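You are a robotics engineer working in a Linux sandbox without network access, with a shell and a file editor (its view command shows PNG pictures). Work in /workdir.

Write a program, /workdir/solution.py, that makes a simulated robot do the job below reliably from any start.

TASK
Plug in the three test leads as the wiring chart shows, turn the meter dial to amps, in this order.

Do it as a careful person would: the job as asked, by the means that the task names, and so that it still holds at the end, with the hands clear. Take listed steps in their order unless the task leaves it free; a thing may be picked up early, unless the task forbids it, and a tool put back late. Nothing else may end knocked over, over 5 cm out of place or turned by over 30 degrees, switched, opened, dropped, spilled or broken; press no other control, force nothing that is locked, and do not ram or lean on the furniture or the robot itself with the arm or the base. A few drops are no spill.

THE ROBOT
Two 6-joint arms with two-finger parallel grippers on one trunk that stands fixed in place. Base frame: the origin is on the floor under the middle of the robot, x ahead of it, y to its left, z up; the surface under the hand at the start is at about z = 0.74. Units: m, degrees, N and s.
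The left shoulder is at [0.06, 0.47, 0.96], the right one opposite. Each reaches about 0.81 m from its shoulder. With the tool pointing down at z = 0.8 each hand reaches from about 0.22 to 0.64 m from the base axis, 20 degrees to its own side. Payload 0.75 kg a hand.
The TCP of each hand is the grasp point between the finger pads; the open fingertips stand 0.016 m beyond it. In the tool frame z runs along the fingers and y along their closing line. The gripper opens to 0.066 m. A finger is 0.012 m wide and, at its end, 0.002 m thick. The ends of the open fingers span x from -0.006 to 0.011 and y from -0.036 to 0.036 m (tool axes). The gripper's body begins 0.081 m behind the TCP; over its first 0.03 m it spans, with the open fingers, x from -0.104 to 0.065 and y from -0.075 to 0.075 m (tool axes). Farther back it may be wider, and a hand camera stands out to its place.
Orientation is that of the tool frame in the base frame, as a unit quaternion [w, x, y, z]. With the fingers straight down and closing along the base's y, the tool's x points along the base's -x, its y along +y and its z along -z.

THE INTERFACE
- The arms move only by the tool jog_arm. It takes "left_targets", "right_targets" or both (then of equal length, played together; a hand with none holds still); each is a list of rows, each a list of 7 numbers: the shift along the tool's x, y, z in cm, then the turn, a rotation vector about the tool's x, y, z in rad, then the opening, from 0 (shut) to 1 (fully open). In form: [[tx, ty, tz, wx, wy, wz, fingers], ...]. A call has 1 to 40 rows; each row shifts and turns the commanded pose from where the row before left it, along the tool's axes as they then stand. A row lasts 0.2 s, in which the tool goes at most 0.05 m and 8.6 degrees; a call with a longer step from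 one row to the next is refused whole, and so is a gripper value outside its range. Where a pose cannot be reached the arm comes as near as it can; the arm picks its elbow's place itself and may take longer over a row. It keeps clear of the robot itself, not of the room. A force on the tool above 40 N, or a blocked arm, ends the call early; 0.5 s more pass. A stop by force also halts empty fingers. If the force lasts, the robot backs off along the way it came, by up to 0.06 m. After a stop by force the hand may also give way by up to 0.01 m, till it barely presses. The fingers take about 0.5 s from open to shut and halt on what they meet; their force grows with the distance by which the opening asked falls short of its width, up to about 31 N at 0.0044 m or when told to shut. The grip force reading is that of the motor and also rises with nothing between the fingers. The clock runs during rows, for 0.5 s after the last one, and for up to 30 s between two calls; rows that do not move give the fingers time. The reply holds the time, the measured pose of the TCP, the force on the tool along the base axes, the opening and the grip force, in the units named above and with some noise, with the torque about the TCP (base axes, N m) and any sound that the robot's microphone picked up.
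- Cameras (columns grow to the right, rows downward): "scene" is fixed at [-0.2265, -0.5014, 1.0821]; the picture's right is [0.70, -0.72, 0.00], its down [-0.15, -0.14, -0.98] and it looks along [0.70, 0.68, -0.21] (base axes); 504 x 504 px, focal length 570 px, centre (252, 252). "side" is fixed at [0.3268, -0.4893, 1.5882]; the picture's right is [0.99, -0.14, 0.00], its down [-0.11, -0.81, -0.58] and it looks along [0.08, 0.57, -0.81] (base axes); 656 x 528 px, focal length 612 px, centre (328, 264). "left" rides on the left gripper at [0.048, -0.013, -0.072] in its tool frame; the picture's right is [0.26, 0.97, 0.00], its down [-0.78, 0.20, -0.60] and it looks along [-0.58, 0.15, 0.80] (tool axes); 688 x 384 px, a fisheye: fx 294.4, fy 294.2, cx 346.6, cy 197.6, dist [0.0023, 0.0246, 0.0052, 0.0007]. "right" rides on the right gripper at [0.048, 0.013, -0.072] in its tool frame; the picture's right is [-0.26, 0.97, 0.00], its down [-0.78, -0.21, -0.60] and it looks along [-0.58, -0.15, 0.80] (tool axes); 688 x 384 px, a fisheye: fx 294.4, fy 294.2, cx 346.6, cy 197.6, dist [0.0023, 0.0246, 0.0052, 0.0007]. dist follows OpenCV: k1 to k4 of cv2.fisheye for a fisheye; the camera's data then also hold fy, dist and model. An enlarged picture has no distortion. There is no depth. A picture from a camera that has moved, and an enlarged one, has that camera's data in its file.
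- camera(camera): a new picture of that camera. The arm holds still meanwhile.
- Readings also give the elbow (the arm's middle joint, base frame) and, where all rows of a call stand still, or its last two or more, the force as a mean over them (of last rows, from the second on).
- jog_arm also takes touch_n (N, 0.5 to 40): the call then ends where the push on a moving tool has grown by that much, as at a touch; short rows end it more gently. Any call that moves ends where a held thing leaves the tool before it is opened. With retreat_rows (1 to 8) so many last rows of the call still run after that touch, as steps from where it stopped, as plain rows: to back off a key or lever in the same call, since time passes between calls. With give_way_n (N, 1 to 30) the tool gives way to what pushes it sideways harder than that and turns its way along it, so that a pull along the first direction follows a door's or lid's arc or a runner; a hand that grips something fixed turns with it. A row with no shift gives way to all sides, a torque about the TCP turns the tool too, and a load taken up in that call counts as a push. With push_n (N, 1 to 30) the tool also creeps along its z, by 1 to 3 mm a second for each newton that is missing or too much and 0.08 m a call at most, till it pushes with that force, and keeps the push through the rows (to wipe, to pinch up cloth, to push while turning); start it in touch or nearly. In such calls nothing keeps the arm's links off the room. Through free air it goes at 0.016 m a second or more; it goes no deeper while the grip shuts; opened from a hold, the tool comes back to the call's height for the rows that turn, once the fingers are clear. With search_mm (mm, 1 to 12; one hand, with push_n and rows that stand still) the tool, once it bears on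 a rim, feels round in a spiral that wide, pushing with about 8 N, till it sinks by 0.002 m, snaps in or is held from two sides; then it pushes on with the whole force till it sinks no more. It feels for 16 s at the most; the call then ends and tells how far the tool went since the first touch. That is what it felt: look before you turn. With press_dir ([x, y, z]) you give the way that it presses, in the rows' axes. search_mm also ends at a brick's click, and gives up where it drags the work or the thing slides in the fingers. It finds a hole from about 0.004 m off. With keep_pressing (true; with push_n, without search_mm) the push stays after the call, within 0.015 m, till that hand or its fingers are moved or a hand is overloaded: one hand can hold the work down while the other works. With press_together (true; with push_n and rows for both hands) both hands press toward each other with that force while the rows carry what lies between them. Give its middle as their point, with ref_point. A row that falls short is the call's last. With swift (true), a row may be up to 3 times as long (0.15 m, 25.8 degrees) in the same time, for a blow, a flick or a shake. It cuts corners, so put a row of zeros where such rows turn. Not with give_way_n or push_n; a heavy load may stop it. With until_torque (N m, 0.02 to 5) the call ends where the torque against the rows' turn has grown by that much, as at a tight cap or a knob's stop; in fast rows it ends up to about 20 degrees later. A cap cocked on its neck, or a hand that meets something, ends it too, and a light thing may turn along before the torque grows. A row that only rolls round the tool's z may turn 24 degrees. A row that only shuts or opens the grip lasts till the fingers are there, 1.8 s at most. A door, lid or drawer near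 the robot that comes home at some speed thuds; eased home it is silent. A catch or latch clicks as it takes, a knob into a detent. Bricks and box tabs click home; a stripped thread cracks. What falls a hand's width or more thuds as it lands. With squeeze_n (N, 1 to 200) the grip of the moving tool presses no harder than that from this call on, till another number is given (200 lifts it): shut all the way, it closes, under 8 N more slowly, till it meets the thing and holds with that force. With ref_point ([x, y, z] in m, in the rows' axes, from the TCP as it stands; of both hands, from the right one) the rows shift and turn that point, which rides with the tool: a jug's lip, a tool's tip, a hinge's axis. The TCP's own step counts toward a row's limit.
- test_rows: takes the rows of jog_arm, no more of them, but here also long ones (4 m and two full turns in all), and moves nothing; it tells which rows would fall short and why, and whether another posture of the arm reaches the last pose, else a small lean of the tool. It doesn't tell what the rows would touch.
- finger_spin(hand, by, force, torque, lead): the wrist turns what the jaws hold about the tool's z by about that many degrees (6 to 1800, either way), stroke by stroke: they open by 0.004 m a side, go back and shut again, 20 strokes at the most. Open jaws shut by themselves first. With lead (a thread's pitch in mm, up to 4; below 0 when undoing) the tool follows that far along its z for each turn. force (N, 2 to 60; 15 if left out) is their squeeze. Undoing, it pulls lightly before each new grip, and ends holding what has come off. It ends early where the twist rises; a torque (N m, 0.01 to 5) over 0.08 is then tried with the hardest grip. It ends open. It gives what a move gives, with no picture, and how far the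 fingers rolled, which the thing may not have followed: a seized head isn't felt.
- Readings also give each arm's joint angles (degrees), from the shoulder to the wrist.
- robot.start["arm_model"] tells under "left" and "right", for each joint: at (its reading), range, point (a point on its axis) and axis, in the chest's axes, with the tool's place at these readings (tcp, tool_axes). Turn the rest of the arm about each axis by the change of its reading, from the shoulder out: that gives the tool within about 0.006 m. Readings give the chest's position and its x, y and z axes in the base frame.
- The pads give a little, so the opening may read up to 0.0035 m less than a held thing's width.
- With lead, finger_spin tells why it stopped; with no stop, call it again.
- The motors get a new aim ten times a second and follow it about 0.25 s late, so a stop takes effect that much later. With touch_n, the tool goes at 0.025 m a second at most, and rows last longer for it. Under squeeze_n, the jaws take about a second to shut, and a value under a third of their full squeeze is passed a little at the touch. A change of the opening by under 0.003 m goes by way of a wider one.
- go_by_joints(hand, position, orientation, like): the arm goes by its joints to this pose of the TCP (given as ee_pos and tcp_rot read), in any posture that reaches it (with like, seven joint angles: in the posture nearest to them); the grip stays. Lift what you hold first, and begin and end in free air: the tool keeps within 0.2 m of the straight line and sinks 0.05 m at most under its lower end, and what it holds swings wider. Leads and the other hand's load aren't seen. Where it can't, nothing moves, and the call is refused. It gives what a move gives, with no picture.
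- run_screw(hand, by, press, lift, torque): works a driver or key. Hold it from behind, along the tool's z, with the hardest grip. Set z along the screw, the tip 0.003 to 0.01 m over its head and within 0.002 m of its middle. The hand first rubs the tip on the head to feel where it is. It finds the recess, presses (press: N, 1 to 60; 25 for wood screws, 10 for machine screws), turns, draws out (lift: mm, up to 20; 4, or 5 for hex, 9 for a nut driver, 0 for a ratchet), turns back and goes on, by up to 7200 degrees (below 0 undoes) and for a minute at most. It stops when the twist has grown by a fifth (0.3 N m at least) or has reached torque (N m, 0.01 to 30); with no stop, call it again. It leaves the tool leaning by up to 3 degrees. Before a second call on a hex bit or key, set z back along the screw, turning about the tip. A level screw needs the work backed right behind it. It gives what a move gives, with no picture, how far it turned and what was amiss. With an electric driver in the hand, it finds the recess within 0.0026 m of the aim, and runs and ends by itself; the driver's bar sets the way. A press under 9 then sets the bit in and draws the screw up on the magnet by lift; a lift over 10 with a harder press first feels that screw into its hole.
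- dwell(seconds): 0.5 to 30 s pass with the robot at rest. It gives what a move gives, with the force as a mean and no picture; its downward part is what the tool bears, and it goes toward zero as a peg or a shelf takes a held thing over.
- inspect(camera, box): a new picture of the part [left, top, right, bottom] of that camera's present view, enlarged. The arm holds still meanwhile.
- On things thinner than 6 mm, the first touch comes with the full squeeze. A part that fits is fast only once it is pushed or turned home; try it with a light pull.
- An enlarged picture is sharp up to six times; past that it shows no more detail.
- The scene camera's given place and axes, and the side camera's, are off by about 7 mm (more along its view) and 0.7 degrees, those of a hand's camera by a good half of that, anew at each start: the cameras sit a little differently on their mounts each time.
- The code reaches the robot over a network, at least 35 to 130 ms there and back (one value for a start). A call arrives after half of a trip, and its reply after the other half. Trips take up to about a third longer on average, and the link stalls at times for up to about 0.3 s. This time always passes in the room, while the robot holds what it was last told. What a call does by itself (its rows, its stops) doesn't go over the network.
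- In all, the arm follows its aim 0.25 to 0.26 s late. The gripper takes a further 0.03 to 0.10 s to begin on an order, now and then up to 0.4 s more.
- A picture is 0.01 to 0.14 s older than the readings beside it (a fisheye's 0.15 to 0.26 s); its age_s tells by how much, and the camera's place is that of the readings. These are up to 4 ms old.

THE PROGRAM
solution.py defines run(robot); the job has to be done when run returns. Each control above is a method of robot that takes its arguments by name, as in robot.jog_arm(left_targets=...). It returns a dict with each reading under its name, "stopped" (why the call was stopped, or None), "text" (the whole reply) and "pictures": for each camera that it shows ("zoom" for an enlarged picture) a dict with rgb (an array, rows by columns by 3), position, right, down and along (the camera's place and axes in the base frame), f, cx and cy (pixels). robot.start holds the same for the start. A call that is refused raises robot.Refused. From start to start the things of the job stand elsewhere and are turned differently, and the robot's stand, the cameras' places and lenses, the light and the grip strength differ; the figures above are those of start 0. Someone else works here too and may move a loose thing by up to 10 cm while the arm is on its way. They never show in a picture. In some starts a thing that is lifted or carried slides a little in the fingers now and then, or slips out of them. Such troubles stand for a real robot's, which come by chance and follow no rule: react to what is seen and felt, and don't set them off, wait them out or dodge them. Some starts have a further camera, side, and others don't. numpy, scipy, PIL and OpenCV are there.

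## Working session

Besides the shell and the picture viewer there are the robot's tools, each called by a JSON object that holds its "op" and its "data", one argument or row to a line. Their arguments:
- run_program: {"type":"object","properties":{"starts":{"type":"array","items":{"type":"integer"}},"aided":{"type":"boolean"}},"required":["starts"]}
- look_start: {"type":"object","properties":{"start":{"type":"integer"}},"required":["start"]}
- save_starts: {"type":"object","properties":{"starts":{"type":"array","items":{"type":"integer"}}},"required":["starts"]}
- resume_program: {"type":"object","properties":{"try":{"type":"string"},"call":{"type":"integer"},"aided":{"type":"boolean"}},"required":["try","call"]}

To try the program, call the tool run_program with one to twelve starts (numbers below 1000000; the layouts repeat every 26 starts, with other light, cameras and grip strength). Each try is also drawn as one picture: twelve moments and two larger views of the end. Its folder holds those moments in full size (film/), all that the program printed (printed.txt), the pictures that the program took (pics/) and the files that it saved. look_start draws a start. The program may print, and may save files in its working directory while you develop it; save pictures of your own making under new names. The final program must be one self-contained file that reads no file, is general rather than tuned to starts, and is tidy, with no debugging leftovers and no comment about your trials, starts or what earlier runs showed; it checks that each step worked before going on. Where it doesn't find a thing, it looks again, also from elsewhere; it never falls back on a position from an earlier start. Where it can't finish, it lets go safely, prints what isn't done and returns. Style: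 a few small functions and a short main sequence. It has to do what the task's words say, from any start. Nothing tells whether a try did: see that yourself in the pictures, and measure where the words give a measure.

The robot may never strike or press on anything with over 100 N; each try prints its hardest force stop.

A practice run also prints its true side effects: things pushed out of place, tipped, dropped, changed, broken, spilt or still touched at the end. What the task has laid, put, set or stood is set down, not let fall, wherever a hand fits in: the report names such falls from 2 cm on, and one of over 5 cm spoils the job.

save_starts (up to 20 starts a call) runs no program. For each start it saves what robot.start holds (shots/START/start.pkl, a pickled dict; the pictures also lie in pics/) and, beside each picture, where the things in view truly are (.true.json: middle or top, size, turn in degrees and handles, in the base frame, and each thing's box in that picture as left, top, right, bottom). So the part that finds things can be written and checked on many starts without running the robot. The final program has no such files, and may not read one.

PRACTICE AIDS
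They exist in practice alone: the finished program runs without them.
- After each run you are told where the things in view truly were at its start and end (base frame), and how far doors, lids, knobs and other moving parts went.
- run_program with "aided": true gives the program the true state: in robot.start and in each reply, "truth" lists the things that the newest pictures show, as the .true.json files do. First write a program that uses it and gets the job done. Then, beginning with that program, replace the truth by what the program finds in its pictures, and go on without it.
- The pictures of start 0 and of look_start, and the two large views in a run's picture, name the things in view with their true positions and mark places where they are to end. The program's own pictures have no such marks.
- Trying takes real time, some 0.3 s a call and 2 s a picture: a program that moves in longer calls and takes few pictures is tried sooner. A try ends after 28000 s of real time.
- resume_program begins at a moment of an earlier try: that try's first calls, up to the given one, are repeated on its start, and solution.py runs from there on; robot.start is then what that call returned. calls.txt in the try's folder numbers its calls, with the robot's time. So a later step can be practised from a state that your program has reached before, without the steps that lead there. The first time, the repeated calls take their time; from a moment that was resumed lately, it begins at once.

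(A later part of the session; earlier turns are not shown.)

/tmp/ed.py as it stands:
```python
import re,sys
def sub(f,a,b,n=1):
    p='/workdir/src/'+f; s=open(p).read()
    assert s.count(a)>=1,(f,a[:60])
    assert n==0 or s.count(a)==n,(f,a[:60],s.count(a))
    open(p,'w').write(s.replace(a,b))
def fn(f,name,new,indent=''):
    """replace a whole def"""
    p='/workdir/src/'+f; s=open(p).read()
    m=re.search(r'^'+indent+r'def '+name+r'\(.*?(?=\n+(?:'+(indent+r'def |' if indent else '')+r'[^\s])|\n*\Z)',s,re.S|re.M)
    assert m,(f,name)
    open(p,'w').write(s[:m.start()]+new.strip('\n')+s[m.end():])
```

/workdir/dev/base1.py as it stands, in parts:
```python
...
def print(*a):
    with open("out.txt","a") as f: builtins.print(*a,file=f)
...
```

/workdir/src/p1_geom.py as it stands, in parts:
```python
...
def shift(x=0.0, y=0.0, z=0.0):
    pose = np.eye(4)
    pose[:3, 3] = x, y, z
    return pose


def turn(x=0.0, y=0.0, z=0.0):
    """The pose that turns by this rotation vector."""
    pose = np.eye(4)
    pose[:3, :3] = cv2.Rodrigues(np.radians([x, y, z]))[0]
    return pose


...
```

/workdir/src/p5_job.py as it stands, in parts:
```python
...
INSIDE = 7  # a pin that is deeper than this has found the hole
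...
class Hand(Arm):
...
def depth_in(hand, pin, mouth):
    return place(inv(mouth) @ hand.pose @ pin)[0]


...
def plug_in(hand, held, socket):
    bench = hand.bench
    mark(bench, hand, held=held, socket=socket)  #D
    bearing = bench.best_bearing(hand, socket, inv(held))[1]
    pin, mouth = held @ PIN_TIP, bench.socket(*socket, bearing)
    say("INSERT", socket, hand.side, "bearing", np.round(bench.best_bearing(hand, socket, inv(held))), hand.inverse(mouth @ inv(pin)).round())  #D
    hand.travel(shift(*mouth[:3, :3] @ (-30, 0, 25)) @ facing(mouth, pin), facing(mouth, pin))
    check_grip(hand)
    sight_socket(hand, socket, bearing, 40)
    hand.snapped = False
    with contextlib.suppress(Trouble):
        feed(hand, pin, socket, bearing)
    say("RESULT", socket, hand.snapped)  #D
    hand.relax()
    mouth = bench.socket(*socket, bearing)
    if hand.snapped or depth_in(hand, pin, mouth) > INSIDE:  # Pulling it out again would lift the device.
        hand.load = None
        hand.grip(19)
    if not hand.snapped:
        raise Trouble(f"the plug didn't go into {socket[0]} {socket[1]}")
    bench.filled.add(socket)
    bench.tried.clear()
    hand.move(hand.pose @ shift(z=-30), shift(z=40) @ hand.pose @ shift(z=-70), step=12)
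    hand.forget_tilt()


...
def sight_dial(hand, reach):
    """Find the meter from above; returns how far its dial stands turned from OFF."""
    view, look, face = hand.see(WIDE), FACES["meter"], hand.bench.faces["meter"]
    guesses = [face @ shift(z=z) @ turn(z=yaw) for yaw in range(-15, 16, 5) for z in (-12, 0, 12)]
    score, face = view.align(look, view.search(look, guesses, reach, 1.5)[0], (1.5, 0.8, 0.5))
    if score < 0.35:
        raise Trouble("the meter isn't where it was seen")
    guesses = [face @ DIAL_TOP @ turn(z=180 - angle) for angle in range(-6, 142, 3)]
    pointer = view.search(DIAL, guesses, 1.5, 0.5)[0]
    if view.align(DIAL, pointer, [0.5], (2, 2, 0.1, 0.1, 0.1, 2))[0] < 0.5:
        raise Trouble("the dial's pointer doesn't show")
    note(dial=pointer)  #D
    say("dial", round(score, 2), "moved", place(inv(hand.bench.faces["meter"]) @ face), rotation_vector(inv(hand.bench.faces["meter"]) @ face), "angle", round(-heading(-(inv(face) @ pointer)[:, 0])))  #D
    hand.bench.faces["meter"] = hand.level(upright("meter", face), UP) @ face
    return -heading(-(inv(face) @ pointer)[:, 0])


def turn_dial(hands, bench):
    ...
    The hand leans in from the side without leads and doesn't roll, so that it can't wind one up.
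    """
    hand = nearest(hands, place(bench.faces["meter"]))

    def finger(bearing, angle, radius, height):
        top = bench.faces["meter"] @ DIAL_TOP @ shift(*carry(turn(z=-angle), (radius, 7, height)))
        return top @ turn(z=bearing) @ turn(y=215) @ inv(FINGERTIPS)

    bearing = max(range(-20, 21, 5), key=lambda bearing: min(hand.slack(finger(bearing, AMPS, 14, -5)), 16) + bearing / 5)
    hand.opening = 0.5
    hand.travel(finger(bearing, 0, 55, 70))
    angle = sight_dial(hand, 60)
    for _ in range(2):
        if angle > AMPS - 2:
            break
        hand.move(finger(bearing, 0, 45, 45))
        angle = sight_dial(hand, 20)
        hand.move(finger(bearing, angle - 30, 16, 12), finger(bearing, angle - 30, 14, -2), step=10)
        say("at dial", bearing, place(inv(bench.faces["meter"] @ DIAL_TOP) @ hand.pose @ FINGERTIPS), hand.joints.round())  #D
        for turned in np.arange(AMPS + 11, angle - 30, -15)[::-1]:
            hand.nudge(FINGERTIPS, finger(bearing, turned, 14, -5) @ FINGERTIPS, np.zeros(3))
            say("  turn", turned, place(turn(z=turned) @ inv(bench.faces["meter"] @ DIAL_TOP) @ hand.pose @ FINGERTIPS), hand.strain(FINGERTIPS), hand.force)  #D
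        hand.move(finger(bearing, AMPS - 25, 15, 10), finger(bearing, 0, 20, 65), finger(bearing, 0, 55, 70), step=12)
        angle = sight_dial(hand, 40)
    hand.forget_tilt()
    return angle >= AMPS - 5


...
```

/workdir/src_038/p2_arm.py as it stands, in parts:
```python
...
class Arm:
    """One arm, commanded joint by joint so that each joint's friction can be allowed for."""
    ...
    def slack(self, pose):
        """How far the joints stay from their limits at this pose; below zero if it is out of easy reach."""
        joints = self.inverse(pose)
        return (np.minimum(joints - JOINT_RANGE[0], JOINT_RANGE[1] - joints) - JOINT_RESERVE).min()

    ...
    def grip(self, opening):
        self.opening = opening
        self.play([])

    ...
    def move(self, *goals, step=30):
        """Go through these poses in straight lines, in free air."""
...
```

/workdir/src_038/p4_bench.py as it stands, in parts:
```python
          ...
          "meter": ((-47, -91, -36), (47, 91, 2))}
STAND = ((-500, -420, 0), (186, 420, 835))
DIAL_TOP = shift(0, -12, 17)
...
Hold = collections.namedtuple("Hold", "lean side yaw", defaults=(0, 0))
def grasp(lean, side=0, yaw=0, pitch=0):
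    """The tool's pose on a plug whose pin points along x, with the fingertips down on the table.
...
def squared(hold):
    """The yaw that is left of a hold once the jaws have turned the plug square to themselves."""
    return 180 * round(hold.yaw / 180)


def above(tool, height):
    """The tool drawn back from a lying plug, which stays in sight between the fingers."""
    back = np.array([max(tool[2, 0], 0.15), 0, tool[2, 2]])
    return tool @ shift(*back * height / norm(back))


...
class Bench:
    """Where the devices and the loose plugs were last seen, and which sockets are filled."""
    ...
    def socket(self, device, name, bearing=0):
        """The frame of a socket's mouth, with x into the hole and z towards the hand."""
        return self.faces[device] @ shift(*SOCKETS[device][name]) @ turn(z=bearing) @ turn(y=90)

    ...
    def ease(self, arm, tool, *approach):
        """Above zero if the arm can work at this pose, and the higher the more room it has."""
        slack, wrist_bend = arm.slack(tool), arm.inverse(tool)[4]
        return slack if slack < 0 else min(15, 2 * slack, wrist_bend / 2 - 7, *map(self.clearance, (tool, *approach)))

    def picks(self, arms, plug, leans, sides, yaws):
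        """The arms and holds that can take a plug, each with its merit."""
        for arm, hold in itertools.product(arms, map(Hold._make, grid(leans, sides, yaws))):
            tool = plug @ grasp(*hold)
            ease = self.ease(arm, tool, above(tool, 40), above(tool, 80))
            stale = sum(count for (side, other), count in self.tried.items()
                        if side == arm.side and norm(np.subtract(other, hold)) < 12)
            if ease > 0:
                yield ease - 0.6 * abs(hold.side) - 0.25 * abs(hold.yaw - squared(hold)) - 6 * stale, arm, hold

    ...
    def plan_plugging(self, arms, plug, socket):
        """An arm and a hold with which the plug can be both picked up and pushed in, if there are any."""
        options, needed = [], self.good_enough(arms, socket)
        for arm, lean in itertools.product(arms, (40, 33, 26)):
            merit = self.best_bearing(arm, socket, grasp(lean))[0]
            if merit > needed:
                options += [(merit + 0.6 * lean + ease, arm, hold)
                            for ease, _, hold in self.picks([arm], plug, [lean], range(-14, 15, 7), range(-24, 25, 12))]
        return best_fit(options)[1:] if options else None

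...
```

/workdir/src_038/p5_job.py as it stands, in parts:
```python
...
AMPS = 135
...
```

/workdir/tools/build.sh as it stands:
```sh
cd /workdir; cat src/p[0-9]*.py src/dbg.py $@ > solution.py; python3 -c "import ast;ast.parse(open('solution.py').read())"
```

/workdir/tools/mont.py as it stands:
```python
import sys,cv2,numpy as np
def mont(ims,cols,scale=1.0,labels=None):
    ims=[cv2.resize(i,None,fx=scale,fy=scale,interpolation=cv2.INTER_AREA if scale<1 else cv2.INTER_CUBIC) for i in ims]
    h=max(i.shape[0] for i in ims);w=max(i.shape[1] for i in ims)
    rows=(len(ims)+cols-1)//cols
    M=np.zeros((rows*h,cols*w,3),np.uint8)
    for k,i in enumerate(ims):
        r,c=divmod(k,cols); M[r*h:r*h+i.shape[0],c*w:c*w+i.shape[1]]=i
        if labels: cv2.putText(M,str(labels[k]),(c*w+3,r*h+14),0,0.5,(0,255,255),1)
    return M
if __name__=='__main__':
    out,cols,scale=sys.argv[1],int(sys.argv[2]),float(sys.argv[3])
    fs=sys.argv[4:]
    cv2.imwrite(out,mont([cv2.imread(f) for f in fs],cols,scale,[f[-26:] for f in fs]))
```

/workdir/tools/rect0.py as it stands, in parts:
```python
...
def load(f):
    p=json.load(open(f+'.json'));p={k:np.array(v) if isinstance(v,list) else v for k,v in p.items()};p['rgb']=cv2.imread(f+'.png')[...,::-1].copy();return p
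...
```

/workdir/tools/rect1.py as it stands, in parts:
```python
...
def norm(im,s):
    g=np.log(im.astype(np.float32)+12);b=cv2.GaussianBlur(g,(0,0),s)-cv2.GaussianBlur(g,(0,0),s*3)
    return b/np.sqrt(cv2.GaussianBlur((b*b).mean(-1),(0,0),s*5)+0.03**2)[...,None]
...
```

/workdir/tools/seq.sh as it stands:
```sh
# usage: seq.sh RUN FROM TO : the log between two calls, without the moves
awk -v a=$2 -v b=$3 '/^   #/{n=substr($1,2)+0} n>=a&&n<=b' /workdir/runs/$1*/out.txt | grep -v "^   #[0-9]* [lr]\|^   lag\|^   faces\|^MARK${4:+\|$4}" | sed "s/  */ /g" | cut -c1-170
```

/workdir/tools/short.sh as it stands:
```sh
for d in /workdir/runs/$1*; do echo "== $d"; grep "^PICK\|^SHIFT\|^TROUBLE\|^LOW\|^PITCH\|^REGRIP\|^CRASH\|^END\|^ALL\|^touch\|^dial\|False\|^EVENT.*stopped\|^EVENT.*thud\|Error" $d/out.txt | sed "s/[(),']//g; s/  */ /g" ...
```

View /workdir/v/o.png

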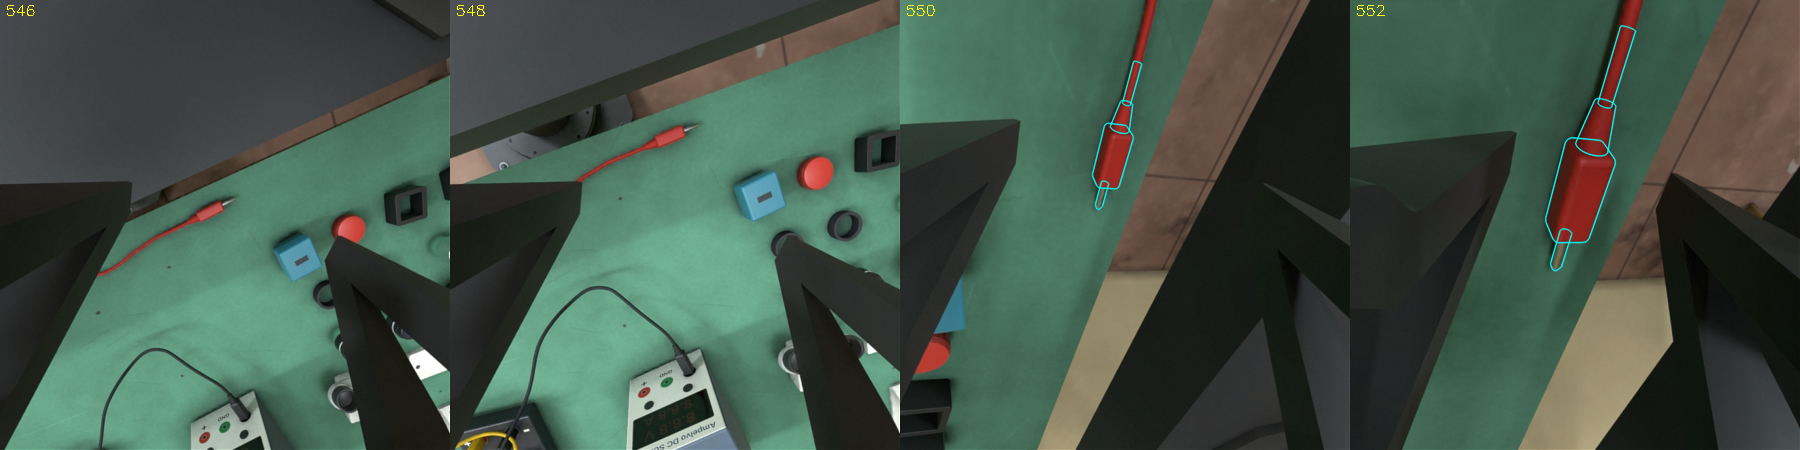

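{"op": "look_start", "data": {
  "start": 47
}}

```text
time: 0.0
left_ee_pos: [0.288, 0.0291, 1.0451]
left_tcp_rot: [-0.004, 0.001, 1.0, 0.006]
left_wrist_force: [-0.5, -1.1, -0.3]
left_wrist_torque: [0.05, -0.02, 0.0]
left_width: 0.066
left_grip_force: 0.1
left_joint angles: [62.6, 30.9, 0.0, 48.0, 0.1, 102.0, 62.5]
left_elbow: [0.1539, 0.2879, 1.1869]
right_ee_pos: [0.3932, -0.4339, 1.0723]
right_tcp_rot: [-0.005, 0.0, 1.0, -0.002]
right_wrist_force: [0.6, 0.8, 0.2]
right_wrist_torque: [-0.01, 0.02, -0.01]
right_width: 0.066
right_grip_force: 0.1
right_joint angles: [6.3, -4.2, 0.0, 92.6, -0.1, 92.2, 6.2]
right_elbow: [0.0968, -0.4659, 1.2639]
chest position: [-0.0002, 0.0001, 0.9599]
chest axes: [[1.0, -0.0002, 0.0], [0.0002, 1.0, 0.0], [0.0, 0.0, 1.0]]
pictures: runs/039_start47/pics/000_scene.png, runs/039_start47/pics/000_right.png, runs/039_start47/pics/000_left.png, runs/039_start47/pics/000_side.png
```

View /workdir/runs/039_start47/pics/000_side.png

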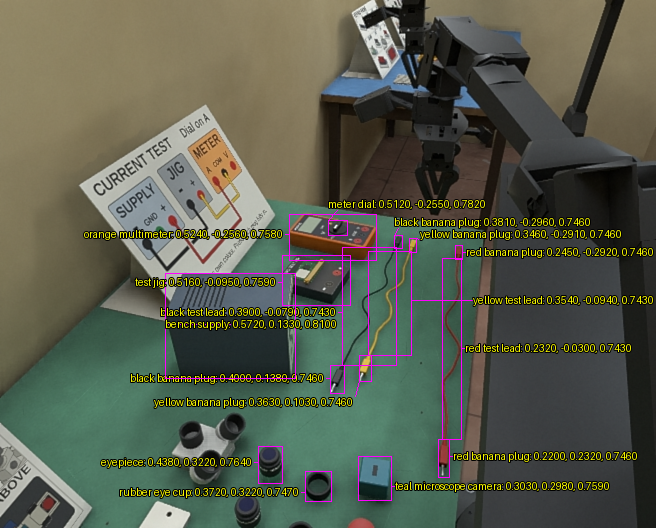

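```bash
cd /workdir && cat > tools/t17.py <<'EOF'
from lib import *
class R: start=pickle.load(open('shots/0/start.pkl','rb'))
A=[Arm(R,'left'),Arm(R,'right')]
b=Bench(); b.__dict__.update(pickle.load(open('runs/038_start99/state543.pkl','rb'))[1]); b.tried.clear()
for x in (214,217,220,224,228):
    plug=shift(x,228,746)@turn(z=90)
    print(x,[(h,round(float(b.ease(A[0],plug@grasp(*h),above(plug@grasp(*h),40),above(plug@grasp(*h),80)))),round(float(A[0].slack(plug@grasp(*h))))) for h in [(40,14,24),(40,14,12),(40,21,24),(40,21,12),(40,21,0),(26,14,24),(40,10,30),(29,10,30),(40,0,36),(40,7,36),(-4,20,0)]])
EOF
python3 tools/t17.py; sh tools/seq.sh 038_start99 548 563; sh tools/seq.sh 038_start99 578 591;  sh tools/seq.sh 038_start99 606 619
```

```text
214 [((40, 14, 24), -7, 21), ((40, 14, 12), -21, 21), ((40, 21, 24), 5, 19), ((40, 21, 12), -12, 19), ((40, 21, 0), -16, 19), ((26, 14, 24), -6, 30), ((40, 10, 30), -5, 22), ((29, 10, 30), -3, 29), ((40, 0, 36), -8, 22), ((40, 7, 36), 0, 22), ((-4, 20, 0), 6, 27)]
217 [((40, 14, 24), -4, 21), ((40, 14, 12), -18, 21), ((40, 21, 24), 8, 19), ((40, 21, 12), -9, 19), ((40, 21, 0), -16, 19), ((26, 14, 24), -3, 29), ((40, 10, 30), -2, 21), ((29, 10, 30), -3, 28), ((40, 0, 36), -7, 22), ((40, 7, 36), 1, 22), ((-4, 20, 0), 6, 27)]
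220 [((40, 14, 24), -1, 20), ((40, 14, 12), -15, 20), ((40, 21, 24), 10, 19), ((40, 21, 12), -6, 19), ((40, 21, 0), -16, 19), ((26, 14, 24), 0, 29), ((40, 10, 30), 1, 21), ((29, 10, 30), -2, 28), ((40, 0, 36), -7, 22), ((40, 7, 36), 2, 22), ((-4, 20, 0), 7, 27)]
224 [((40, 14, 24), 3, 20), ((40, 14, 12), -11, 20), ((40, 21, 24), 13, 19), ((40, 21, 12), -2, 18), ((40, 21, 0), -16, 19), ((26, 14, 24), 4, 29), ((40, 10, 30), 5, 21), ((29, 10, 30), 0, 28), ((40, 0, 36), -7, 21), ((40, 7, 36), 4, 21), ((-4, 20, 0), 10, 28)]
228 [((40, 14, 24), 7, 20), ((40, 14, 12), -7, 20), ((40, 21, 24), 13, 18), ((40, 21, 12), 2, 18), ((40, 21, 0), -15, 18), ((26, 14, 24), 6, 29), ((40, 10, 30), 8, 21), ((29, 10, 30), 4, 28), ((40, 0, 36), -5, 21), ((40, 7, 36), 7, 21), ((-4, 20, 0), 10, 28)]
 #548 pic
 hole supply - 0.20402565209065024
LOOK left [290. 194.7] {'supply': '(467 117 740|-86)'} ['red 0.29 (220 224 744|90)']
SHIFT red (218 205 744|90) left to (290 195 756|-89) [ -4. -20. 180.]
 #550 pic
sight red 0.83 (219 222 735|89) [16.8 -0.5 -9.2] [ 0.3 0.8 -0.6]
 #552 pic
sight red 0.85 (217 225 739|89) [2.9 1.7 4.4] [0.2 0.5 0. ]
tilt [ 2.7 1.8 -0.2]
 step [-14.4 -0.7 0.6] [0 0 0] s [ 0 1 -1] F [-6 8 -7]
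 step [-12.5 1.4 0.3] [ 0 -1 -1] s [ 1 -1 0] F [-7 8 -7]
 step [-10.6 -0.4 1.2] [-1 -1 -2] s [ 2 -1 -1] F [-5 7 -5]
 step [-7.9 -1.1 -0.8] [-1 -2 -2] s [ 2 1 -1] F [-7 7 -7]
 step [-7.4 -1.2 -1.2] [-1 -3 -2] s [5 2 1] F [-3 7 -7]
 step [-7.2 -1.1 -0.8] [-1 -4 -3] s [7 3 1] F [ 3 6 -3]
 down [-7.7 -1.1 -1.3] [-1 -4 -3] s [1 1 0] F [-9 7 -6]
width 0.0
TROUBLE #563 the plug isn't in the fingers
 #579 pic
 hole supply - 0.22474425969655001
LOOK left [313.8 201.9] {'supply': '(467 119 740|-86)'} ['red 0.29 (215 226 741|89)']
SHIFT red (212 219 745|88) left to (314 202 756|73) [-4. 20. 0.]
 #581 pic
sight red 0.81 (217 218 740|89) [-0.6 -5.2 -5.2] [0.1 0.2 0.4]
 #583 pic
sight red 0.8 (215 221 742|88) [3.2 2.3 1.4] [ 0.1 0.2 -0.2]
tilt [ 2.1 1.8 -1. ]
 step [-11.9 0.1 0.1] [0 0 0] s [1 0 0] F [ 5 2 -4]
 step [-8.7 0.4 -0.5] [0 0 0] s [2 0 0] F [ 4 2 -2]
 step [-6.5 1.2 -0.6] [0 0 0] s [ 1 -1 1] F [13 -2 0]
 down [-6.4 1.3 -0.6] [0 0 0] s [1 1 0] F [12 3 -4]
width 0.0
TROUBLE #591 the plug isn't in the fingers
 #607 pic
 hole supply - 0.2101359690747194
LOOK left [291.2 191.8] {'supply': '(466 118 740|-86)'} ['red 0.29 (207 224 741|95)']
SHIFT red (205 204 746|95) left to (291 192 756|95) [40. 20. 30.]
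 #609 pic
sight red 0.8 (203 215 734|95) [ 11.2 1.3 -11.8] [-0.7 0.3 -0.2]
 #611 pic
sight red 0.82 (203 219 735|95) [ 3.9 -0.3 1.2] [-0.6 0.4 0.2]
tilt [ 2.6 0.2 -0.8]
 step [-13. 0.3 -0.2] [-1 0 -1] s [0 0 0] F [ 4 4 -3]
 step [-9.3 1.5 -1. ] [-1 1 0] s [ 0 -1 1] F [ 5 -1 2]
 step [-9.1 1.6 -0.7] [-1 1 0] s [ 4 -2 1] F [14 -3 2]
 down [-9.2 1.6 -0.6] [-1 1 0] s [1 0 0] F [10 0 0]
width 0.0
TROUBLE #619 the plug isn't in the fingers
```

```bash
cd /workdir && cat > /tmp/e3.py <<'EOF'
from ed import *
V='p3_vision.py'; J='p5_job.py'; B='p4_bench.py'
sub(B,'def picks(self, arms, plug, leans, sides, yaws):','def picks(self, arms, plug, leans, sides, yaws, room=0):')
sub(B,'''            if ease > 0:
                yield ease - 0.6''','''            if ease > room:
                yield min(ease, 2 * ease - 5) - 0.6''')
sub(B,'range(-14, 15, 7), range(-24, 25, 12))]','range(-14, 15, 7), range(-24, 25, 12), 3)]')
sub(J,'(2, 2, 0.1, 0.1, 0.1, 2))[0] < 0.5:','(2, 2, 0.1, 0.1, 0.1, 2))[0] < 0.4:')
sub(J,'''    bearing = max(range(-20, 21, 5), key=lambda bearing: min(hand.slack(finger(bearing, AMPS, 14, -5)), 16) + bearing / 5)
''','''    def merit(bearing):
        return min(hand.slack(finger(bearing, AMPS, 14, -5)), 16) + bearing / 5 - 6 * bench.staleness(hand, Hold(0, 0, bearing))

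    bearing = max(range(-20, 21, 5), key=merit)
    bench.tried[hand.side, Hold(0, 0, bearing)] += 1
''')
sub(J,'''    for _ in range(2):
        if angle > AMPS - 2:''','''    for overshoot in (14, 24):
        if angle > AMPS - 4:''')
sub(J,'np.arange(AMPS + 11,','np.arange(AMPS + overshoot,')
sub(J,'return angle >= AMPS - 5','return angle > AMPS - 4')
sub(B,'''            stale = sum(count for (side, other), count in self.tried.items()
                        if side == arm.side and norm(np.subtract(other, hold)) < 12)
''','''            penalty = 0.6 * abs(hold.side) + 0.25 * abs(hold.yaw - squared(hold)) + 6 * self.staleness(arm, hold)
''')
sub(B,'''- 0.6 * abs(hold.side) - 0.25 * abs(hold.yaw - squared(hold)) - 6 * stale, arm, hold''','''- penalty, arm, hold''')
sub(B,'''    def picks(''','''    def staleness(self, arm, hold):
        """How often this hold, or one like it, has been tried in vain."""
        return sum(count for (side, other), count in self.tried.items() if side == arm.side and norm(np.subtract(other, hold)) < 12)

    def picks(''')
sub(J,'bench.tried[hand.side, Hold(0, 0, bearing)] += 1','bench.tried[hand.side, (0, 0, bearing)] += 1')
sub(J,'bench.staleness(hand, Hold(0, 0, bearing))','bench.staleness(hand, (0, 0, bearing))')
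sub(J,'''    if hand.snapped or depth_in(hand, pin, mouth) > INSIDE:  # Pulling it out again would lift the device.
        hand.load = None
        hand.grip(19)
    if not''','''    if hand.snapped or socket[0] != "supply" and depth_in(hand, pin, mouth) > INSIDE:  # A pull would lift a light device.
        hand.load = None
        hand.grip(19)
    elif depth_in(hand, pin, mouth) > -5:
        hand.move(shift(*-30 * mouth[:3, 0]) @ hand.pose, step=4)
    if not''')
EOF
cd /tmp && python3 e3.py; cd /workdir; cat > src/x5.py <<'EOF'
# test: the first push stops early, so that the regrip is exercised
_push_home = push_home; _regrip = regrip; _plug_in = plug_in; WEAK = [True]
def push_home(hand, pin, mouth):
    if not WEAK[0]: return _push_home(hand, pin, mouth)
    press = hand.press
    class Enough(Exception): pass
    def weak(held, goal, force):
        if force > 4 and depth_in(hand, pin, mouth) > 8.5 and not hand.snapped: raise Enough
        press(held, goal, force)
    hand.press = weak
    try: _push_home(hand, pin, mouth)
    except Enough: press(pin, hand.pose @ pin, 4)
    finally: del hand.press
def regrip(*a): WEAK[0] = False; _regrip(*a)
def plug_in(*a, **k): WEAK[0] = True; _plug_in(*a, **k)
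EOF
sh tools/build.sh src/x5.py; python3 tools/plan.py 2>&1 | cut -c1-250
```

```text
0 2 l40,0,-24 m8 b60 | l40,0,12 m10 b-70 | l40,0,0 m10 b-80 | SHIFT r-15,0,0 d58 (391 -25|-90)->(413 -77|-29) | l40,0,0 m9 b60 | r40,0,0 m6 b-90
1 1 l40,0,-24 m10 b70 | l40,0,0 m11 b-80 | l40,0,0 m12 b-90 | r40,0,0 m11 b-100 | l40,7,24 m12 b80 | r40,-7,-24 m8 b-120
2 2 l40,0,0 m14 b90 | r40,0,12 m6 b-80 | SHIFT l29,0,0 d429 (383 340|85)->(357 -88|-49) | r26,14,24 m11 b-90 | l40,14,24 m14 b90 | r40,-14,-24 m8 b-120
3 1 l40,-14,-24 m10 b70 | r40,0,12 m11 b-100 | r40,-7,0 m9 b-100 | r40,0,0 m10 b-100 | l40,7,24 m11 b80 | r40,-14,-24 m8 b-120
4 1 l40,0,0 m12 b80 | r40,0,12 m7 b-80 | l40,0,0 m10 b-100 | r40,0,-12 m12 b-90 | SHIFT l-4,-20,180 d79 (222 337|90)->(290 296|90) | r40,-14,-24 m7 b-100
5 faces missing
6 1 l40,0,-12 m14 b90 | r40,0,12 m12 b-90 | r40,0,24 m12 b-90 | r40,0,0 m12 b-90 | l40,7,24 m12 b100 | r40,0,-12 m8 b-110
7 1 l40,-14,-24 m12 b80 | l40,0,24 m10 b-110 | l33,0,-24 m0 b-120 | SHIFT r-26,0,-15 d91 (468 4|-90)->(415 -70|-29) | l40,0,0 m13 b90 | r40,0,0 m7 b-100
8 1 l40,0,-12 m10 b70 | l40,0,12 m10 b-70 | l40,0,0 m10 b-70 | l40,0,0 m8 b-90 | l40,7,24 m10 b70 | r40,-7,-12 m6 b-90
9 2 l40,-14,-24 m14 b90 | l40,0,0 m10 b-110 | SHIFT l40,0,0 d305 (369 239|85)->(378 -66|-34) | r40,0,0 m12 b-90 | l40,0,0 m14 b90 | r40,0,0 m8 b-110
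10 faces missing
11 2 SHIFT l-26,-10,0 d72 (435 194|85)->(365 207|85) | r40,0,12 m10 b-70 | SHIFT l7,0,0 d66 (308 189|92)->(290 125|92) | r40,0,0 m12 b-90 | l40,7,24 m14 b90 | r40,0,0 m8 b-120
12 1 l40,0,-24 m11 b80 | r40,0,0 m12 b-90 | l40,-7,-24 m9 b-100 | r26,14,24 m11 b-90 | l40,7,24 m12 b80 | r40,0,0 m8 b-110
13 faces missing
14 1 SHIFT l-26,0,0 d178 (510 415|77)->(339 363|107) | l26,0,0 m11 b-90 | l40,0,0 m12 b-90 | r40,0,-12 m12 b-90 | l40,0,24 m9 b60 | r40,0,0 m6 b-90
15 1 l40,-7,-24 m10 b70 | r40,0,0 m6 b-50 | l40,0,0 m7 b-80 | r40,0,0 m11 b-100 | l40,0,12 m12 b80 | r40,0,0 m8 b-120
16 faces missing
17 1 SHIFT l-15,0,15 d74 (476 103|90)->(438 167|59) | r40,7,24 m10 b-70 | r40,0,0 m11 b-80 | r40,0,0 m11 b-100 | l40,0,0 m14 b90 | r40,0,0 m8 b-120
18 faces missing
19 1 l40,0,-24 m12 b80 | r40,0,12 m8 b-70 | l40,0,0 m12 b-90 | r40,0,0 m12 b-90 | l40,0,0 m12 b80 | r40,0,-24 m8 b-110
20 1 SHIFT l-26,0,0 d68 (457 209|79)->(390 197|79) | r40,0,0 m10 b-110 | r40,0,24 m7 b-100 | r40,0,0 m11 b-100 | l40,0,0 m12 b80 | r40,-7,-24 m8 b-120
21 faces missing
22 1 l40,0,-24 m13 b90 | r40,0,0 m12 b-90 | r40,0,24 m10 b-100 | r40,0,0 m12 b-90 | l40,7,24 m14 b90 | r40,0,-24 m7 b-100
23 1 l40,-14,-24 m14 b90 | r40,0,0 m11 b-90 | SHIFT l-26,0,180 d328 (344 215|90)->(359 -113|-59) | r40,0,0 m10 b-110 | l40,14,24 m14 b90 | r40,-7,-24 m8 b-120
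24 1 l40,-14,-24 m12 b80 | r40,0,12 m10 b-90 | r40,-7,-24 m10 b-100 | r40,0,12 m10 b-110 | l40,0,0 m13 b90 | r40,0,0 m8 b-120
25 2 SHIFT l-15,-10,-15 d75 (513 187|81)->(438 179|51) | r40,0,12 m10 b-110 | SHIFT l7,0,0 d134 (398 205|83)->(290 124|98) | r40,0,0 m10 b-110 | l40,0,-12 m12 b80 | r40,0,0 m8 b-120
```

```bash
cd /workdir && sed -i 's/(186, 420, 835)/(183, 420, 835)/' src/p4_bench.py && sh tools/build.sh src/x5.py && echo ok
```

```text
ok
```

{"op": "run_program", "data": {
  "starts": [99,102,103,106]
}}

```text
start 99: the program ran to its end; ended at 522 s after 414 calls; force stops 0; side effects: none; picture: runs/040_start99/film.png
truly, at the start (base frame, m): red test lead middle [0.232, -0.03, 0.743]; red banana plug middle [0.22, 0.232, 0.746], turned -82.0 degrees; red banana plug middle [0.245, -0.292, 0.746], turned -103.0 degrees; yellow test lead middle [0.354, -0.093, 0.743]; yellow banana plug middle [0.363, 0.103, 0.746], turned -75.0 degrees; yellow banana plug middle [0.346, -0.291, 0.746], turned -105.0 degrees; black test lead middle [0.39, -0.079, 0.743]; black banana plug middle [0.4, 0.138, 0.746], turned -79.0 degrees; black banana plug middle [0.381, -0.296, 0.746], turned -115.0 degrees; meter dial middle [0.512, -0.255, 0.782], turned to 0.0 degrees (shut 0.0, open 135.0); bench supply middle [0.572, 0.133, 0.81], turned -74.0 degrees; test jig middle [0.516, -0.095, 0.759], turned -96.0 degrees; orange multimeter middle [0.524, -0.256, 0.758], turned -94.0 degrees; teal microscope camera middle [0.303, 0.298, 0.759], turned -84.0 degrees; eyepiece middle [0.438, 0.322, 0.764], turned -90.0 degrees; rubber eye cup middle [0.372, 0.322, 0.747], turned -90.0 degrees
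truly, at the end (base frame, m): red test lead middle [0.4, -0.055, 0.791]; red banana plug middle [0.483, 0.079, 0.782], turned -75.0 degrees; red banana plug middle [0.46, -0.221, 0.789], turned 154.0 degrees; yellow test lead middle [0.491, -0.184, 0.887]; yellow banana plug middle [0.472, -0.111, 0.781], turned -5.0 degrees; yellow banana plug middle [0.457, -0.247, 0.79], turned 164.0 degrees; black test lead middle [0.438, 0.032, 0.784]; black banana plug middle [0.467, 0.137, 0.782], turned -28.0 degrees; black banana plug middle [0.476, -0.071, 0.781], turned 175.0 degrees; meter dial middle [0.513, -0.252, 0.782], turned to 135.0 degrees (shut 0.0, open 135.0); short spacer middle [0.303, 0.436, 0.751], turned -97.0 degrees; red column knob middle [0.303, 0.367, 0.748], turned -90.0 degrees; long spacer middle [0.303, 0.506, 0.76], turned -85.0 degrees; teal microscope camera middle [0.303, 0.298, 0.759], turned -84.0 degrees; camera adapter middle [0.372, 0.472, 0.761], turned -90.0 degrees; rubber eye cup middle [0.372, 0.392, 0.747], turned -90.0 degrees
truly, parts that move: meter dial turns from 0 (shut) to 135 (open) degrees: 0 at the start, 0 to 135 on the way, 135 at the end
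All three leads are plugged in, and the dial points at amps.

start 102: the program ran to its end; ended at 647 s after 366 calls; force stops 1, the hardest at 40 N; side effects: none; picture: runs/040_start102/film.png
truly, at the start (base frame, m): red test lead middle [0.326, -0.006, 0.743]; red banana plug middle [0.348, 0.254, 0.746], turned -89.0 degrees; red banana plug middle [0.304, -0.268, 0.746], turned -111.0 degrees; yellow test lead middle [0.448, -0.062, 0.744]; yellow banana plug middle [0.403, 0.129, 0.746], turned -164.0 degrees; yellow banana plug middle [0.495, -0.254, 0.746], turned -29.0 degrees; black test lead middle [0.438, -0.001, 0.743]; black banana plug middle [0.443, 0.216, 0.746], turned -76.0 degrees; black banana plug middle [0.434, -0.218, 0.746], turned -111.0 degrees; meter dial middle [0.596, -0.139, 0.782], turned to 0.0 degrees (shut 0.0, open 135.0); bench supply middle [0.58, 0.195, 0.81], turned -80.0 degrees; teal microscope camera middle [0.353, 0.348, 0.759], turned -84.0 degrees; test jig middle [0.582, 0.0, 0.759], turned -76.0 degrees; rubber eye cup middle [0.422, 0.372, 0.747], turned -90.0 degrees; eyepiece middle [0.488, 0.372, 0.764], turned -90.0 degrees; orange multimeter middle [0.608, -0.137, 0.758], turned -82.0 degrees
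truly, at the end (base frame, m): red test lead middle [0.326, -0.006, 0.743]; red banana plug middle [0.348, 0.254, 0.746], turned -86.0 degrees; red banana plug middle [0.304, -0.268, 0.746], turned -111.0 degrees; yellow test lead middle [0.523, -0.009, 0.781]; yellow banana plug middle [0.545, -0.031, 0.781], turned -175.0 degrees; yellow banana plug middle [0.507, -0.138, 0.748], turned -167.0 degrees; black test lead middle [0.455, 0.089, 0.771]; black banana plug middle [0.474, 0.214, 0.782], turned 96.0 degrees; black banana plug middle [0.535, 0.008, 0.782], turned -165.0 degrees; meter dial middle [0.596, -0.139, 0.782], turned to 0.0 degrees (shut 0.0, open 135.0); teal microscope camera middle [0.353, 0.348, 0.759], turned -84.0 degrees; red column knob middle [0.353, 0.417, 0.748], turned -90.0 degrees; short spacer middle [0.353, 0.486, 0.751], turned -97.0 degrees; long spacer middle [0.353, 0.556, 0.76], turned -85.0 degrees; rubber eye cup middle [0.422, 0.372, 0.747], turned -90.0 degrees; rubber eye cup middle [0.422, 0.442, 0.747], turned -90.0 degrees
truly, parts that move: meter dial turns from 0 (shut) to 135 (open) degrees: 0 at the start, 0 to 0 on the way, 0 at the end
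Trying again: the right arm stopped early
Trying again: a plug lies out of reach
Trying again: a plug lies out of reach
Trying again: a plug lies out of reach
Trying again: a plug lies out of reach
Trying again: a plug lies out of reach
Not done: the plug for meter COM, the plug for supply +, the plug for meter A, the dial

start 103: the program ran to its end; ended at 1029 s after 799 calls; force stops 0; side effects: none; picture: runs/040_start103/film.png
truly, at the start (base frame, m): red test lead middle [0.372, -0.007, 0.743]; red banana plug middle [0.449, 0.244, 0.746], turned 155.0 degrees; red banana plug middle [0.329, -0.266, 0.746], turned 126.0 degrees; yellow test lead middle [0.375, 0.009, 0.743]; yellow banana plug middle [0.398, 0.205, 0.746], turned -79.0 degrees; yellow banana plug middle [0.351, -0.187, 0.746], turned -110.0 degrees; black test lead middle [0.482, -0.028, 0.743]; black banana plug middle [0.513, 0.187, 0.746], turned -85.0 degrees; black banana plug middle [0.452, -0.243, 0.746], turned -120.0 degrees; meter dial middle [0.596, -0.254, 0.782], turned to 0.0 degrees (shut 0.0, open 135.0); teal microscope camera middle [0.353, 0.298, 0.759], turned -84.0 degrees; bench supply middle [0.603, 0.082, 0.81], turned -95.0 degrees; orange multimeter middle [0.608, -0.254, 0.758], turned -87.0 degrees; test jig middle [0.557, -0.079, 0.759], turned -68.0 degrees; rubber eye cup middle [0.422, 0.322, 0.747], turned -90.0 degrees
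truly, at the end (base frame, m): red test lead middle [0.481, -0.083, 0.792]; red banana plug middle [0.499, 0.064, 0.782], turned 84.0 degrees; red banana plug middle [0.534, -0.232, 0.789], turned 65.0 degrees; yellow test lead middle [0.523, -0.153, 0.815]; yellow banana plug middle [0.517, -0.117, 0.781], turned 99.0 degrees; yellow banana plug middle [0.536, -0.258, 0.789], turned 6.0 degrees; black test lead middle [0.459, 0.034, 0.779]; black banana plug middle [0.505, 0.124, 0.782], turned 83.0 degrees; black banana plug middle [0.504, -0.079, 0.781], turned -180.0 degrees; meter dial middle [0.592, -0.253, 0.782], turned to 135.0 degrees (shut 0.0, open 135.0); short spacer middle [0.353, 0.435, 0.751], turned -97.0 degrees; red column knob middle [0.353, 0.367, 0.748], turned -90.0 degrees; teal microscope camera middle [0.353, 0.298, 0.759], turned -84.0 degrees; long spacer middle [0.353, 0.505, 0.76], turned -85.0 degrees; camera adapter middle [0.422, 0.472, 0.761], turned -90.0 degrees; rubber eye cup middle [0.422, 0.392, 0.747], turned -90.0 degrees
truly, parts that move: meter dial turns from 0 (shut) to 135 (open) degrees: 0 at the start, 0 to 135 on the way, 135 at the end
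Trying again: the plug didn't go into jig +
Trying again: the plug didn't go into jig +
All three leads are plugged in, and the dial points at amps.

start 106: the program ran to its end; ended at 706 s after 503 calls; force stops 0; side effects: none; picture: runs/040_start106/film.png
truly, at the start (base frame, m): red test lead middle [0.229, 0.015, 0.743]; red banana plug middle [0.223, 0.277, 0.746], turned -83.0 degrees; red banana plug middle [0.234, -0.247, 0.746], turned -105.0 degrees; yellow test lead middle [0.37, 0.144, 0.743]; yellow banana plug middle [0.383, 0.34, 0.746], turned -75.0 degrees; yellow banana plug middle [0.359, -0.053, 0.746], turned -155.0 degrees; black test lead middle [0.368, -0.02, 0.743]; black banana plug middle [0.294, 0.185, 0.746], turned -153.0 degrees; black banana plug middle [0.423, -0.23, 0.746], turned 24.0 degrees; meter dial middle [0.521, -0.107, 0.782], turned to 0.0 degrees (shut 0.0, open 135.0); orange multimeter middle [0.533, -0.107, 0.758], turned -91.0 degrees; test jig middle [0.597, 0.026, 0.759], turned -77.0 degrees; teal microscope camera middle [0.303, 0.398, 0.759], turned -84.0 degrees; bench supply middle [0.656, 0.252, 0.81], turned -63.0 degrees; eyepiece middle [0.438, 0.422, 0.764], turned -90.0 degrees; rubber eye cup middle [0.372, 0.422, 0.747], turned -90.0 degrees
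truly, at the end (base frame, m): red test lead middle [0.487, 0.038, 0.779]; red banana plug middle [0.575, 0.182, 0.782], turned -57.0 degrees; red banana plug middle [0.47, -0.068, 0.791], turned 155.0 degrees; yellow test lead middle [0.552, -0.058, 0.804]; yellow banana plug middle [0.56, -0.002, 0.783], turned -158.0 degrees; yellow banana plug middle [0.467, -0.093, 0.79], turned 145.0 degrees; black test lead middle [0.557, 0.115, 0.792]; black banana plug middle [0.549, 0.236, 0.782], turned -18.0 degrees; black banana plug middle [0.552, 0.037, 0.782], turned 180.0 degrees; meter dial middle [0.523, -0.099, 0.782], turned to 135.0 degrees (shut 0.0, open 135.0); teal microscope camera middle [0.303, 0.398, 0.759], turned -84.0 degrees; red column knob middle [0.303, 0.467, 0.748], turned -90.0 degrees; rubber eye cup middle [0.372, 0.422, 0.747], turned -90.0 degrees; short spacer middle [0.303, 0.536, 0.751], turned -97.0 degrees; eyepiece middle [0.438, 0.422, 0.764], turned -90.0 degrees; rubber eye cup middle [0.372, 0.492, 0.747], turned -90.0 degrees
truly, parts that move: meter dial turns from 0 (shut) to 135 (open) degrees: 0 at the start, 0 to 135 on the way, 135 at the end
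All three leads are plugged in, and the dial points at amps.
```

```bash
cd /workdir && sh tools/short.sh 040 | grep -v "^dial\|^PITCH" | cut -c1-100
```

```text
== /workdir/runs/040_start102
PICK black 447 217 740|87 left for supply - [ 40. -14. -24.]
touch [ 2.5 0. -1.3] on face [0. 0.6 3.9]
PICK black 445 -169 740|-78 right for jig - [40. 0. 24.]
SHIFT yellow 418 120 746|133 left to 390 70 756|88 [-4. 0. 15.]
SHIFT yellow 379 110 758|147 left to 291 121 756|102 [-4. 0. 0.]
PICK yellow 278 135 754|146 right for jig + [ 40. -7. -24.]
SHIFT yellow 500 -131 755|-72 right to 411 -171 756|-72 [40. 0. 30.]
EVENT #281 stopped in row 4 right hand: the force on the tool passed its limit at 40 N the readings 
TROUBLE #281 the right arm stopped early
TROUBLE #297 a plug lies out of reach
TROUBLE #313 a plug lies out of reach
TROUBLE #329 a plug lies out of reach
TROUBLE #345 a plug lies out of reach
TROUBLE #361 a plug lies out of reach
END t 646.8 rt 624
== /workdir/runs/040_start103
SHIFT black 516 183 742|81 left to 292 145 757|156 [-15. -10. -15.]
PICK black 288 147 744|158 left for supply - [40. 0. 0.]
PICK black 451 -202 742|-79 right for jig - [40. 0. 12.]
SHIFT yellow 400 202 746|83 left to 291 118 757|98 [7. 0. 0.]
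PICK yellow 288 153 750|112 right for jig + [ 40. 0. -12.]
touch [ 1.5 -0. 0.4] on face [ 0. -0.5 2.8]
touch [-9.3 -0.7 -2.3] on face [ 0. 2.4 -18.9]
touch [-4.8 -2.7 -4.3] on face [ 0. -1.4 -13.1]
touch [-0.5 0.7 2.6] on face [0. 0.8 1.7]
touch [-0.1 1.6 -1.4] on face [ 0. 1.6 -1.5]
touch [ 0.4 0.5 -1.7] on face [ 0. 0.4 -1.1]
RESULT jig + False
TROUBLE #304 the plug didnt go into jig +
PICK yellow 269 162 751|64 right for jig + [40. 7. 24.]
touch [5.7 1.1 4.1] on face [ 0. 0.3 13.2]
touch [-3.3 -2.2 -2.4] on face [ 0. -1.5 -8. ]
touch [ 0.9 0.6 -2.6] on face [ 0. 0.4 -1.2]
touch [ 0.2 -0.6 -0.4] on face [ 0. -0.6 -0. ]
touch [-0.3 -2.7 -3. ] on face [ 0. -2.6 -3.4]
touch [ 0.6 1.4 -2.4] on face [ 0. 1.2 -1.3]
RESULT jig + False
TROUBLE #451 the plug didnt go into jig +
PICK yellow 270 166 747|102 right for jig + [40. 0. 0.]
touch [ 6.5 -0.7 1.9] on face [-0. -1.8 11.8]
SHIFT yellow 301 8 740|-139 right to 362 -93 756|-49 [-4. 0. 0.]
PICK yellow 361 -95 747|-81 right for meter COM [33. 0. 24.]
PICK red 450 241 745|75 left for supply + [ 40. 0. -12.]
PICK red 308 -233 745|-84 right for meter A [40. 0. 0.]
ALL DONE
END t 1028.5 rt 984
== /workdir/runs/040_start106
PICK black 303 187 741|109 left for supply - [40. 0. 0.]
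SHIFT black 426 -165 738|-92 right to 315 0 757|-137 [-26. 0. -15.]
PICK black 328 19 739|-139 left for jig - [40. 0. 0.]
SHIFT yellow 389 347 746|87 left to 382 -101 757|-47 [29. 0. 0.]
PICK yellow 384 -80 743|-82 left for meter COM [ 40. 0. -12.]
SHIFT yellow 414 -113 753|-121 right to 365 -172 757|-76 [-15. 0. 0.]
PICK yellow 381 -193 740|-97 right for jig + [40. 0. 24.]
PICK red 246 308 746|91 left for supply + [40. 7. 24.]
PICK red 259 -243 735|-115 right for meter A [40. 0. 0.]
ALL DONE
END t 705.5 rt 632
== /workdir/runs/040_start99
PICK black 398 126 743|84 left for supply - [ 40. -7. -24.]
PICK black 381 -247 740|-91 right for jig - [40. 0. 0.]
PICK yellow 359 90 748|84 right for jig + [40. 0. 12.]
PICK yellow 359 -275 751|-141 right for meter COM [26. 0. 0.]
PICK red 266 -289 746|-88 right for meter A [ 40. 0. -24.]
PICK red 229 168 742|118 left for supply + [40. 0. 24.]
ALL DONE
END t 522.5 rt 504
```

```bash
cd /workdir && for r in 99 102 103 106; do echo == $r; grep "^  push\|REGRIP\|^RESULT" runs/040_start$r/out.txt | sed "s/  */ /g" | awk '/REGRIP/{print prev " => " $0; n=0; f=1} /RESULT/{if(f)print "     " n " pushes, " prev " " $0; else print $0; f=0} /push/{n++; prev=$0; sub(/\] \[.*/,"]",prev)}' | sed 's/ s \[.*//' ; done
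```

```text
== 99
 push 3 [11.1 0.2 -1.4] =>  REGRIP 12.0 10.9 [10.5 0.4 -1.6] [0 0 0]
 push 23 [17. 5.6 1.7] =>  REGRIP 12.0 10.9 [11.8 -0.9 -0.7] [ 0 -1 1]
     7 pushes,  push 15 [13.5 -0.1 0.2] RESULT ('supply', '-') True
 push 3 [ 9.3 -0.4 0.5] =>  REGRIP 9.0 11.1 [10.3 1.2 0.5] [0 0 0]
     9 pushes,  push 19 [16.2 1.2 1.6] RESULT ('jig', '-') True
 push 12 [ 8.5 0.1 -1.3] =>  REGRIP 8.5 11.1 [ 7.4 0.3 -0.8] [ 0 -2 1]
 push 24 [12. 0.2 0.1] =>  REGRIP 11.7 10.9 [ 4.6 -0.8 0.2] [1 0 0]
     9 pushes,  push 12 [6.9 1. 0.8] RESULT ('jig', '+') True
 push 11 [11.8 -1.1 1.4] =>  REGRIP 11.5 10.9 [ 8.2 -2.7 1.3] [1 0 0]
 push 23 [11.4 -2. 3.5] =>  REGRIP 10.9 10.9 [ 8.5 0.7 -0.8] [-1 0 -2]
     4 pushes,  push 9 [ 9.3 0.2 -1.6] RESULT ('meter', 'COM') True
 push 11 [ 0.7 -1.1 1.1] =>  REGRIP 7.1 11.2 [6.2 0.4 0.2] [0 0 0]
     11 pushes,  push 22 [14.2 -0.5 -0.1] RESULT ('meter', 'A') True
 push 7 [9.5 1.2 1.4] =>  REGRIP 9.9 10.9 [ 7.6 1.6 -3.5] [1 0 0]
     11 pushes,  push 23 [14.7 -0.1 0.6] RESULT ('supply', '+') True
== 102
 push 11 [ 9.5 -0.4 0.9] =>  REGRIP 10.3 10.7 [ 8.8 0.8 -0.7] [0 0 0]
     11 pushes,  push 23 [17.5 5.5 0.7] RESULT ('supply', '-') True
 push 11 [10.8 -0.5 0.7] =>  REGRIP 11.3 10.9 [ 9.3 1.1 -0.2] [ 0 -1 0]
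     9 pushes,  push 19 [13. 0.8 -0.1] RESULT ('jig', '-') True
 push 11 [ 9.6 0.5 -1.1] =>  REGRIP 11.6 10.9 [9.6 1.4 1.2] [ 0 -1 0]
 push 23 [13.7 0.8 5.7] =>  REGRIP 12.0 10.9 [ 9.3 0.5 -0.7] [-1 1 -2]
     2 pushes,  push 5 [ 9.4 0.5 -1.1] RESULT ('jig', '+') True
== 103
 push 3 [10.4 -0.8 0.7] =>  REGRIP 11.6 11.1 [9.8 0.8 0.1] [0 0 0]
     11 pushes,  push 23 [17.8 4.1 0.8] RESULT ('supply', '-') True
 push 15 [10.3 -0.4 -2.2] =>  REGRIP 10.9 11.1 [7.8 0.7 0.5] [ 0 2 -1]
     9 pushes,  push 19 [12.4 -0.1 6.2] RESULT ('jig', '-') True
 push 7 [ 8.7 -0.6 -1.1] =>  REGRIP 9.6 11.0 [ 1.4 -0.5 -0.5] [ 0 -1 0]
     30 pushes,  push 11 [-0. 0.5 -2.4] RESULT ('jig', '+') False
 push 9 [ 8.8 0.3 -3.8] =>  REGRIP 9.7 11.1 [ 4.9 0.3 -0.4] [ 0 -1 0]
     35 pushes,  push 11 [-0.5 1.2 -2.7] RESULT ('jig', '+') False
 push 9 [ 9.2 -0.7 -0. ] =>  REGRIP 10.8 11.0 [ 3.9 -0.6 -0.3] [ 0 -1 0]
     17 pushes,  push 12 [10.5 0.5 -2. ] RESULT ('jig', '+') True
 push 3 [ 9.2 -0.9 -1.2] =>  REGRIP 9.5 11.0 [8.1 0.5 2.6] [0 0 0]
 push 23 [12.8 1.3 9.2] =>  REGRIP 12.0 11.0 [10. -0. -1.2] [0 0 0]
     2 pushes,  push 5 [10.8 -0.4 -1.5] RESULT ('meter', 'COM') True
 push 3 [ 8.5 -0.7 0.4] =>  REGRIP 9.3 11.0 [ 7.6 -0. -0.5] [0 0 0]
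 push 23 [11.5 -2.4 4.9] =>  REGRIP 10.2 11.2 [ 4.9 -2.7 -0.4] [-1 1 -2]
     9 pushes,  push 16 [11.2 0.7 -0.4] RESULT ('supply', '+') True
 push 3 [ 8.7 -1.2 0.2] =>  REGRIP 9.1 11.0 [ 5.8 -1.5 -0. ] [ 0 -1 0]
     15 pushes,  push 22 [11.7 2.5 0.2] RESULT ('meter', 'A') True
== 106
 push 7 [ 8.7 -0.1 0. ] =>  REGRIP 9.2 10.8 [ 6.5 1.2 -1.3] [0 0 0]
     11 pushes,  push 20 [13.3 2.8 1.7] RESULT ('supply', '-') True
 push 9 [ 9.4 0.3 -0.6] =>  REGRIP 10.3 10.8 [10.8 -0.7 0.9] [ 0 -1 -1]
 push 23 [10.6 -0.7 2. ] =>  REGRIP 11.7 10.8 [14. -0.6 1.6] [-1 -1 -1]
     11 pushes,  push 23 [17.7 -1.2 2.2] RESULT ('jig', '-') True
 push 11 [ 8.6 -0.1 -1.2] =>  REGRIP 9.4 10.8 [11.1 -0.4 2. ] [ 0 -1 0]
 push 23 [14.6 -2.2 4.4] =>  REGRIP 12.0 10.8 [15.5 0.6 2.8] [-1 -1 -1]
     8 pushes,  push 17 [16.8 1.1 5.1] RESULT ('meter', 'COM') True
 push 13 [9.2 0.2 1.2] =>  REGRIP 9.8 10.8 [ 8.3 -1.1 0.3] [0 0 0]
     8 pushes,  push 17 [10.3 -0.8 -0.2] RESULT ('jig', '+') True
 push 5 [ 9. -0.1 0.5] =>  REGRIP 9.3 10.8 [ 7.2 -0.7 0.5] [0 0 0]
 push 23 [ 9.5 -1.6 -2.4] =>  REGRIP 10.0 10.8 [ 6.5 1.2 -2. ] [ 0 0 -1]
     9 pushes,  push 16 [10.9 3.1 -4.9] RESULT ('supply', '+') True
 push 3 [10.1 -0.7 -0.5] =>  REGRIP 10.5 10.8 [ 7.7 1.2 -0.6] [0 0 1]
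     8 pushes,  push 17 [10.9 1. -0.7] RESULT ('meter', 'A') True
```

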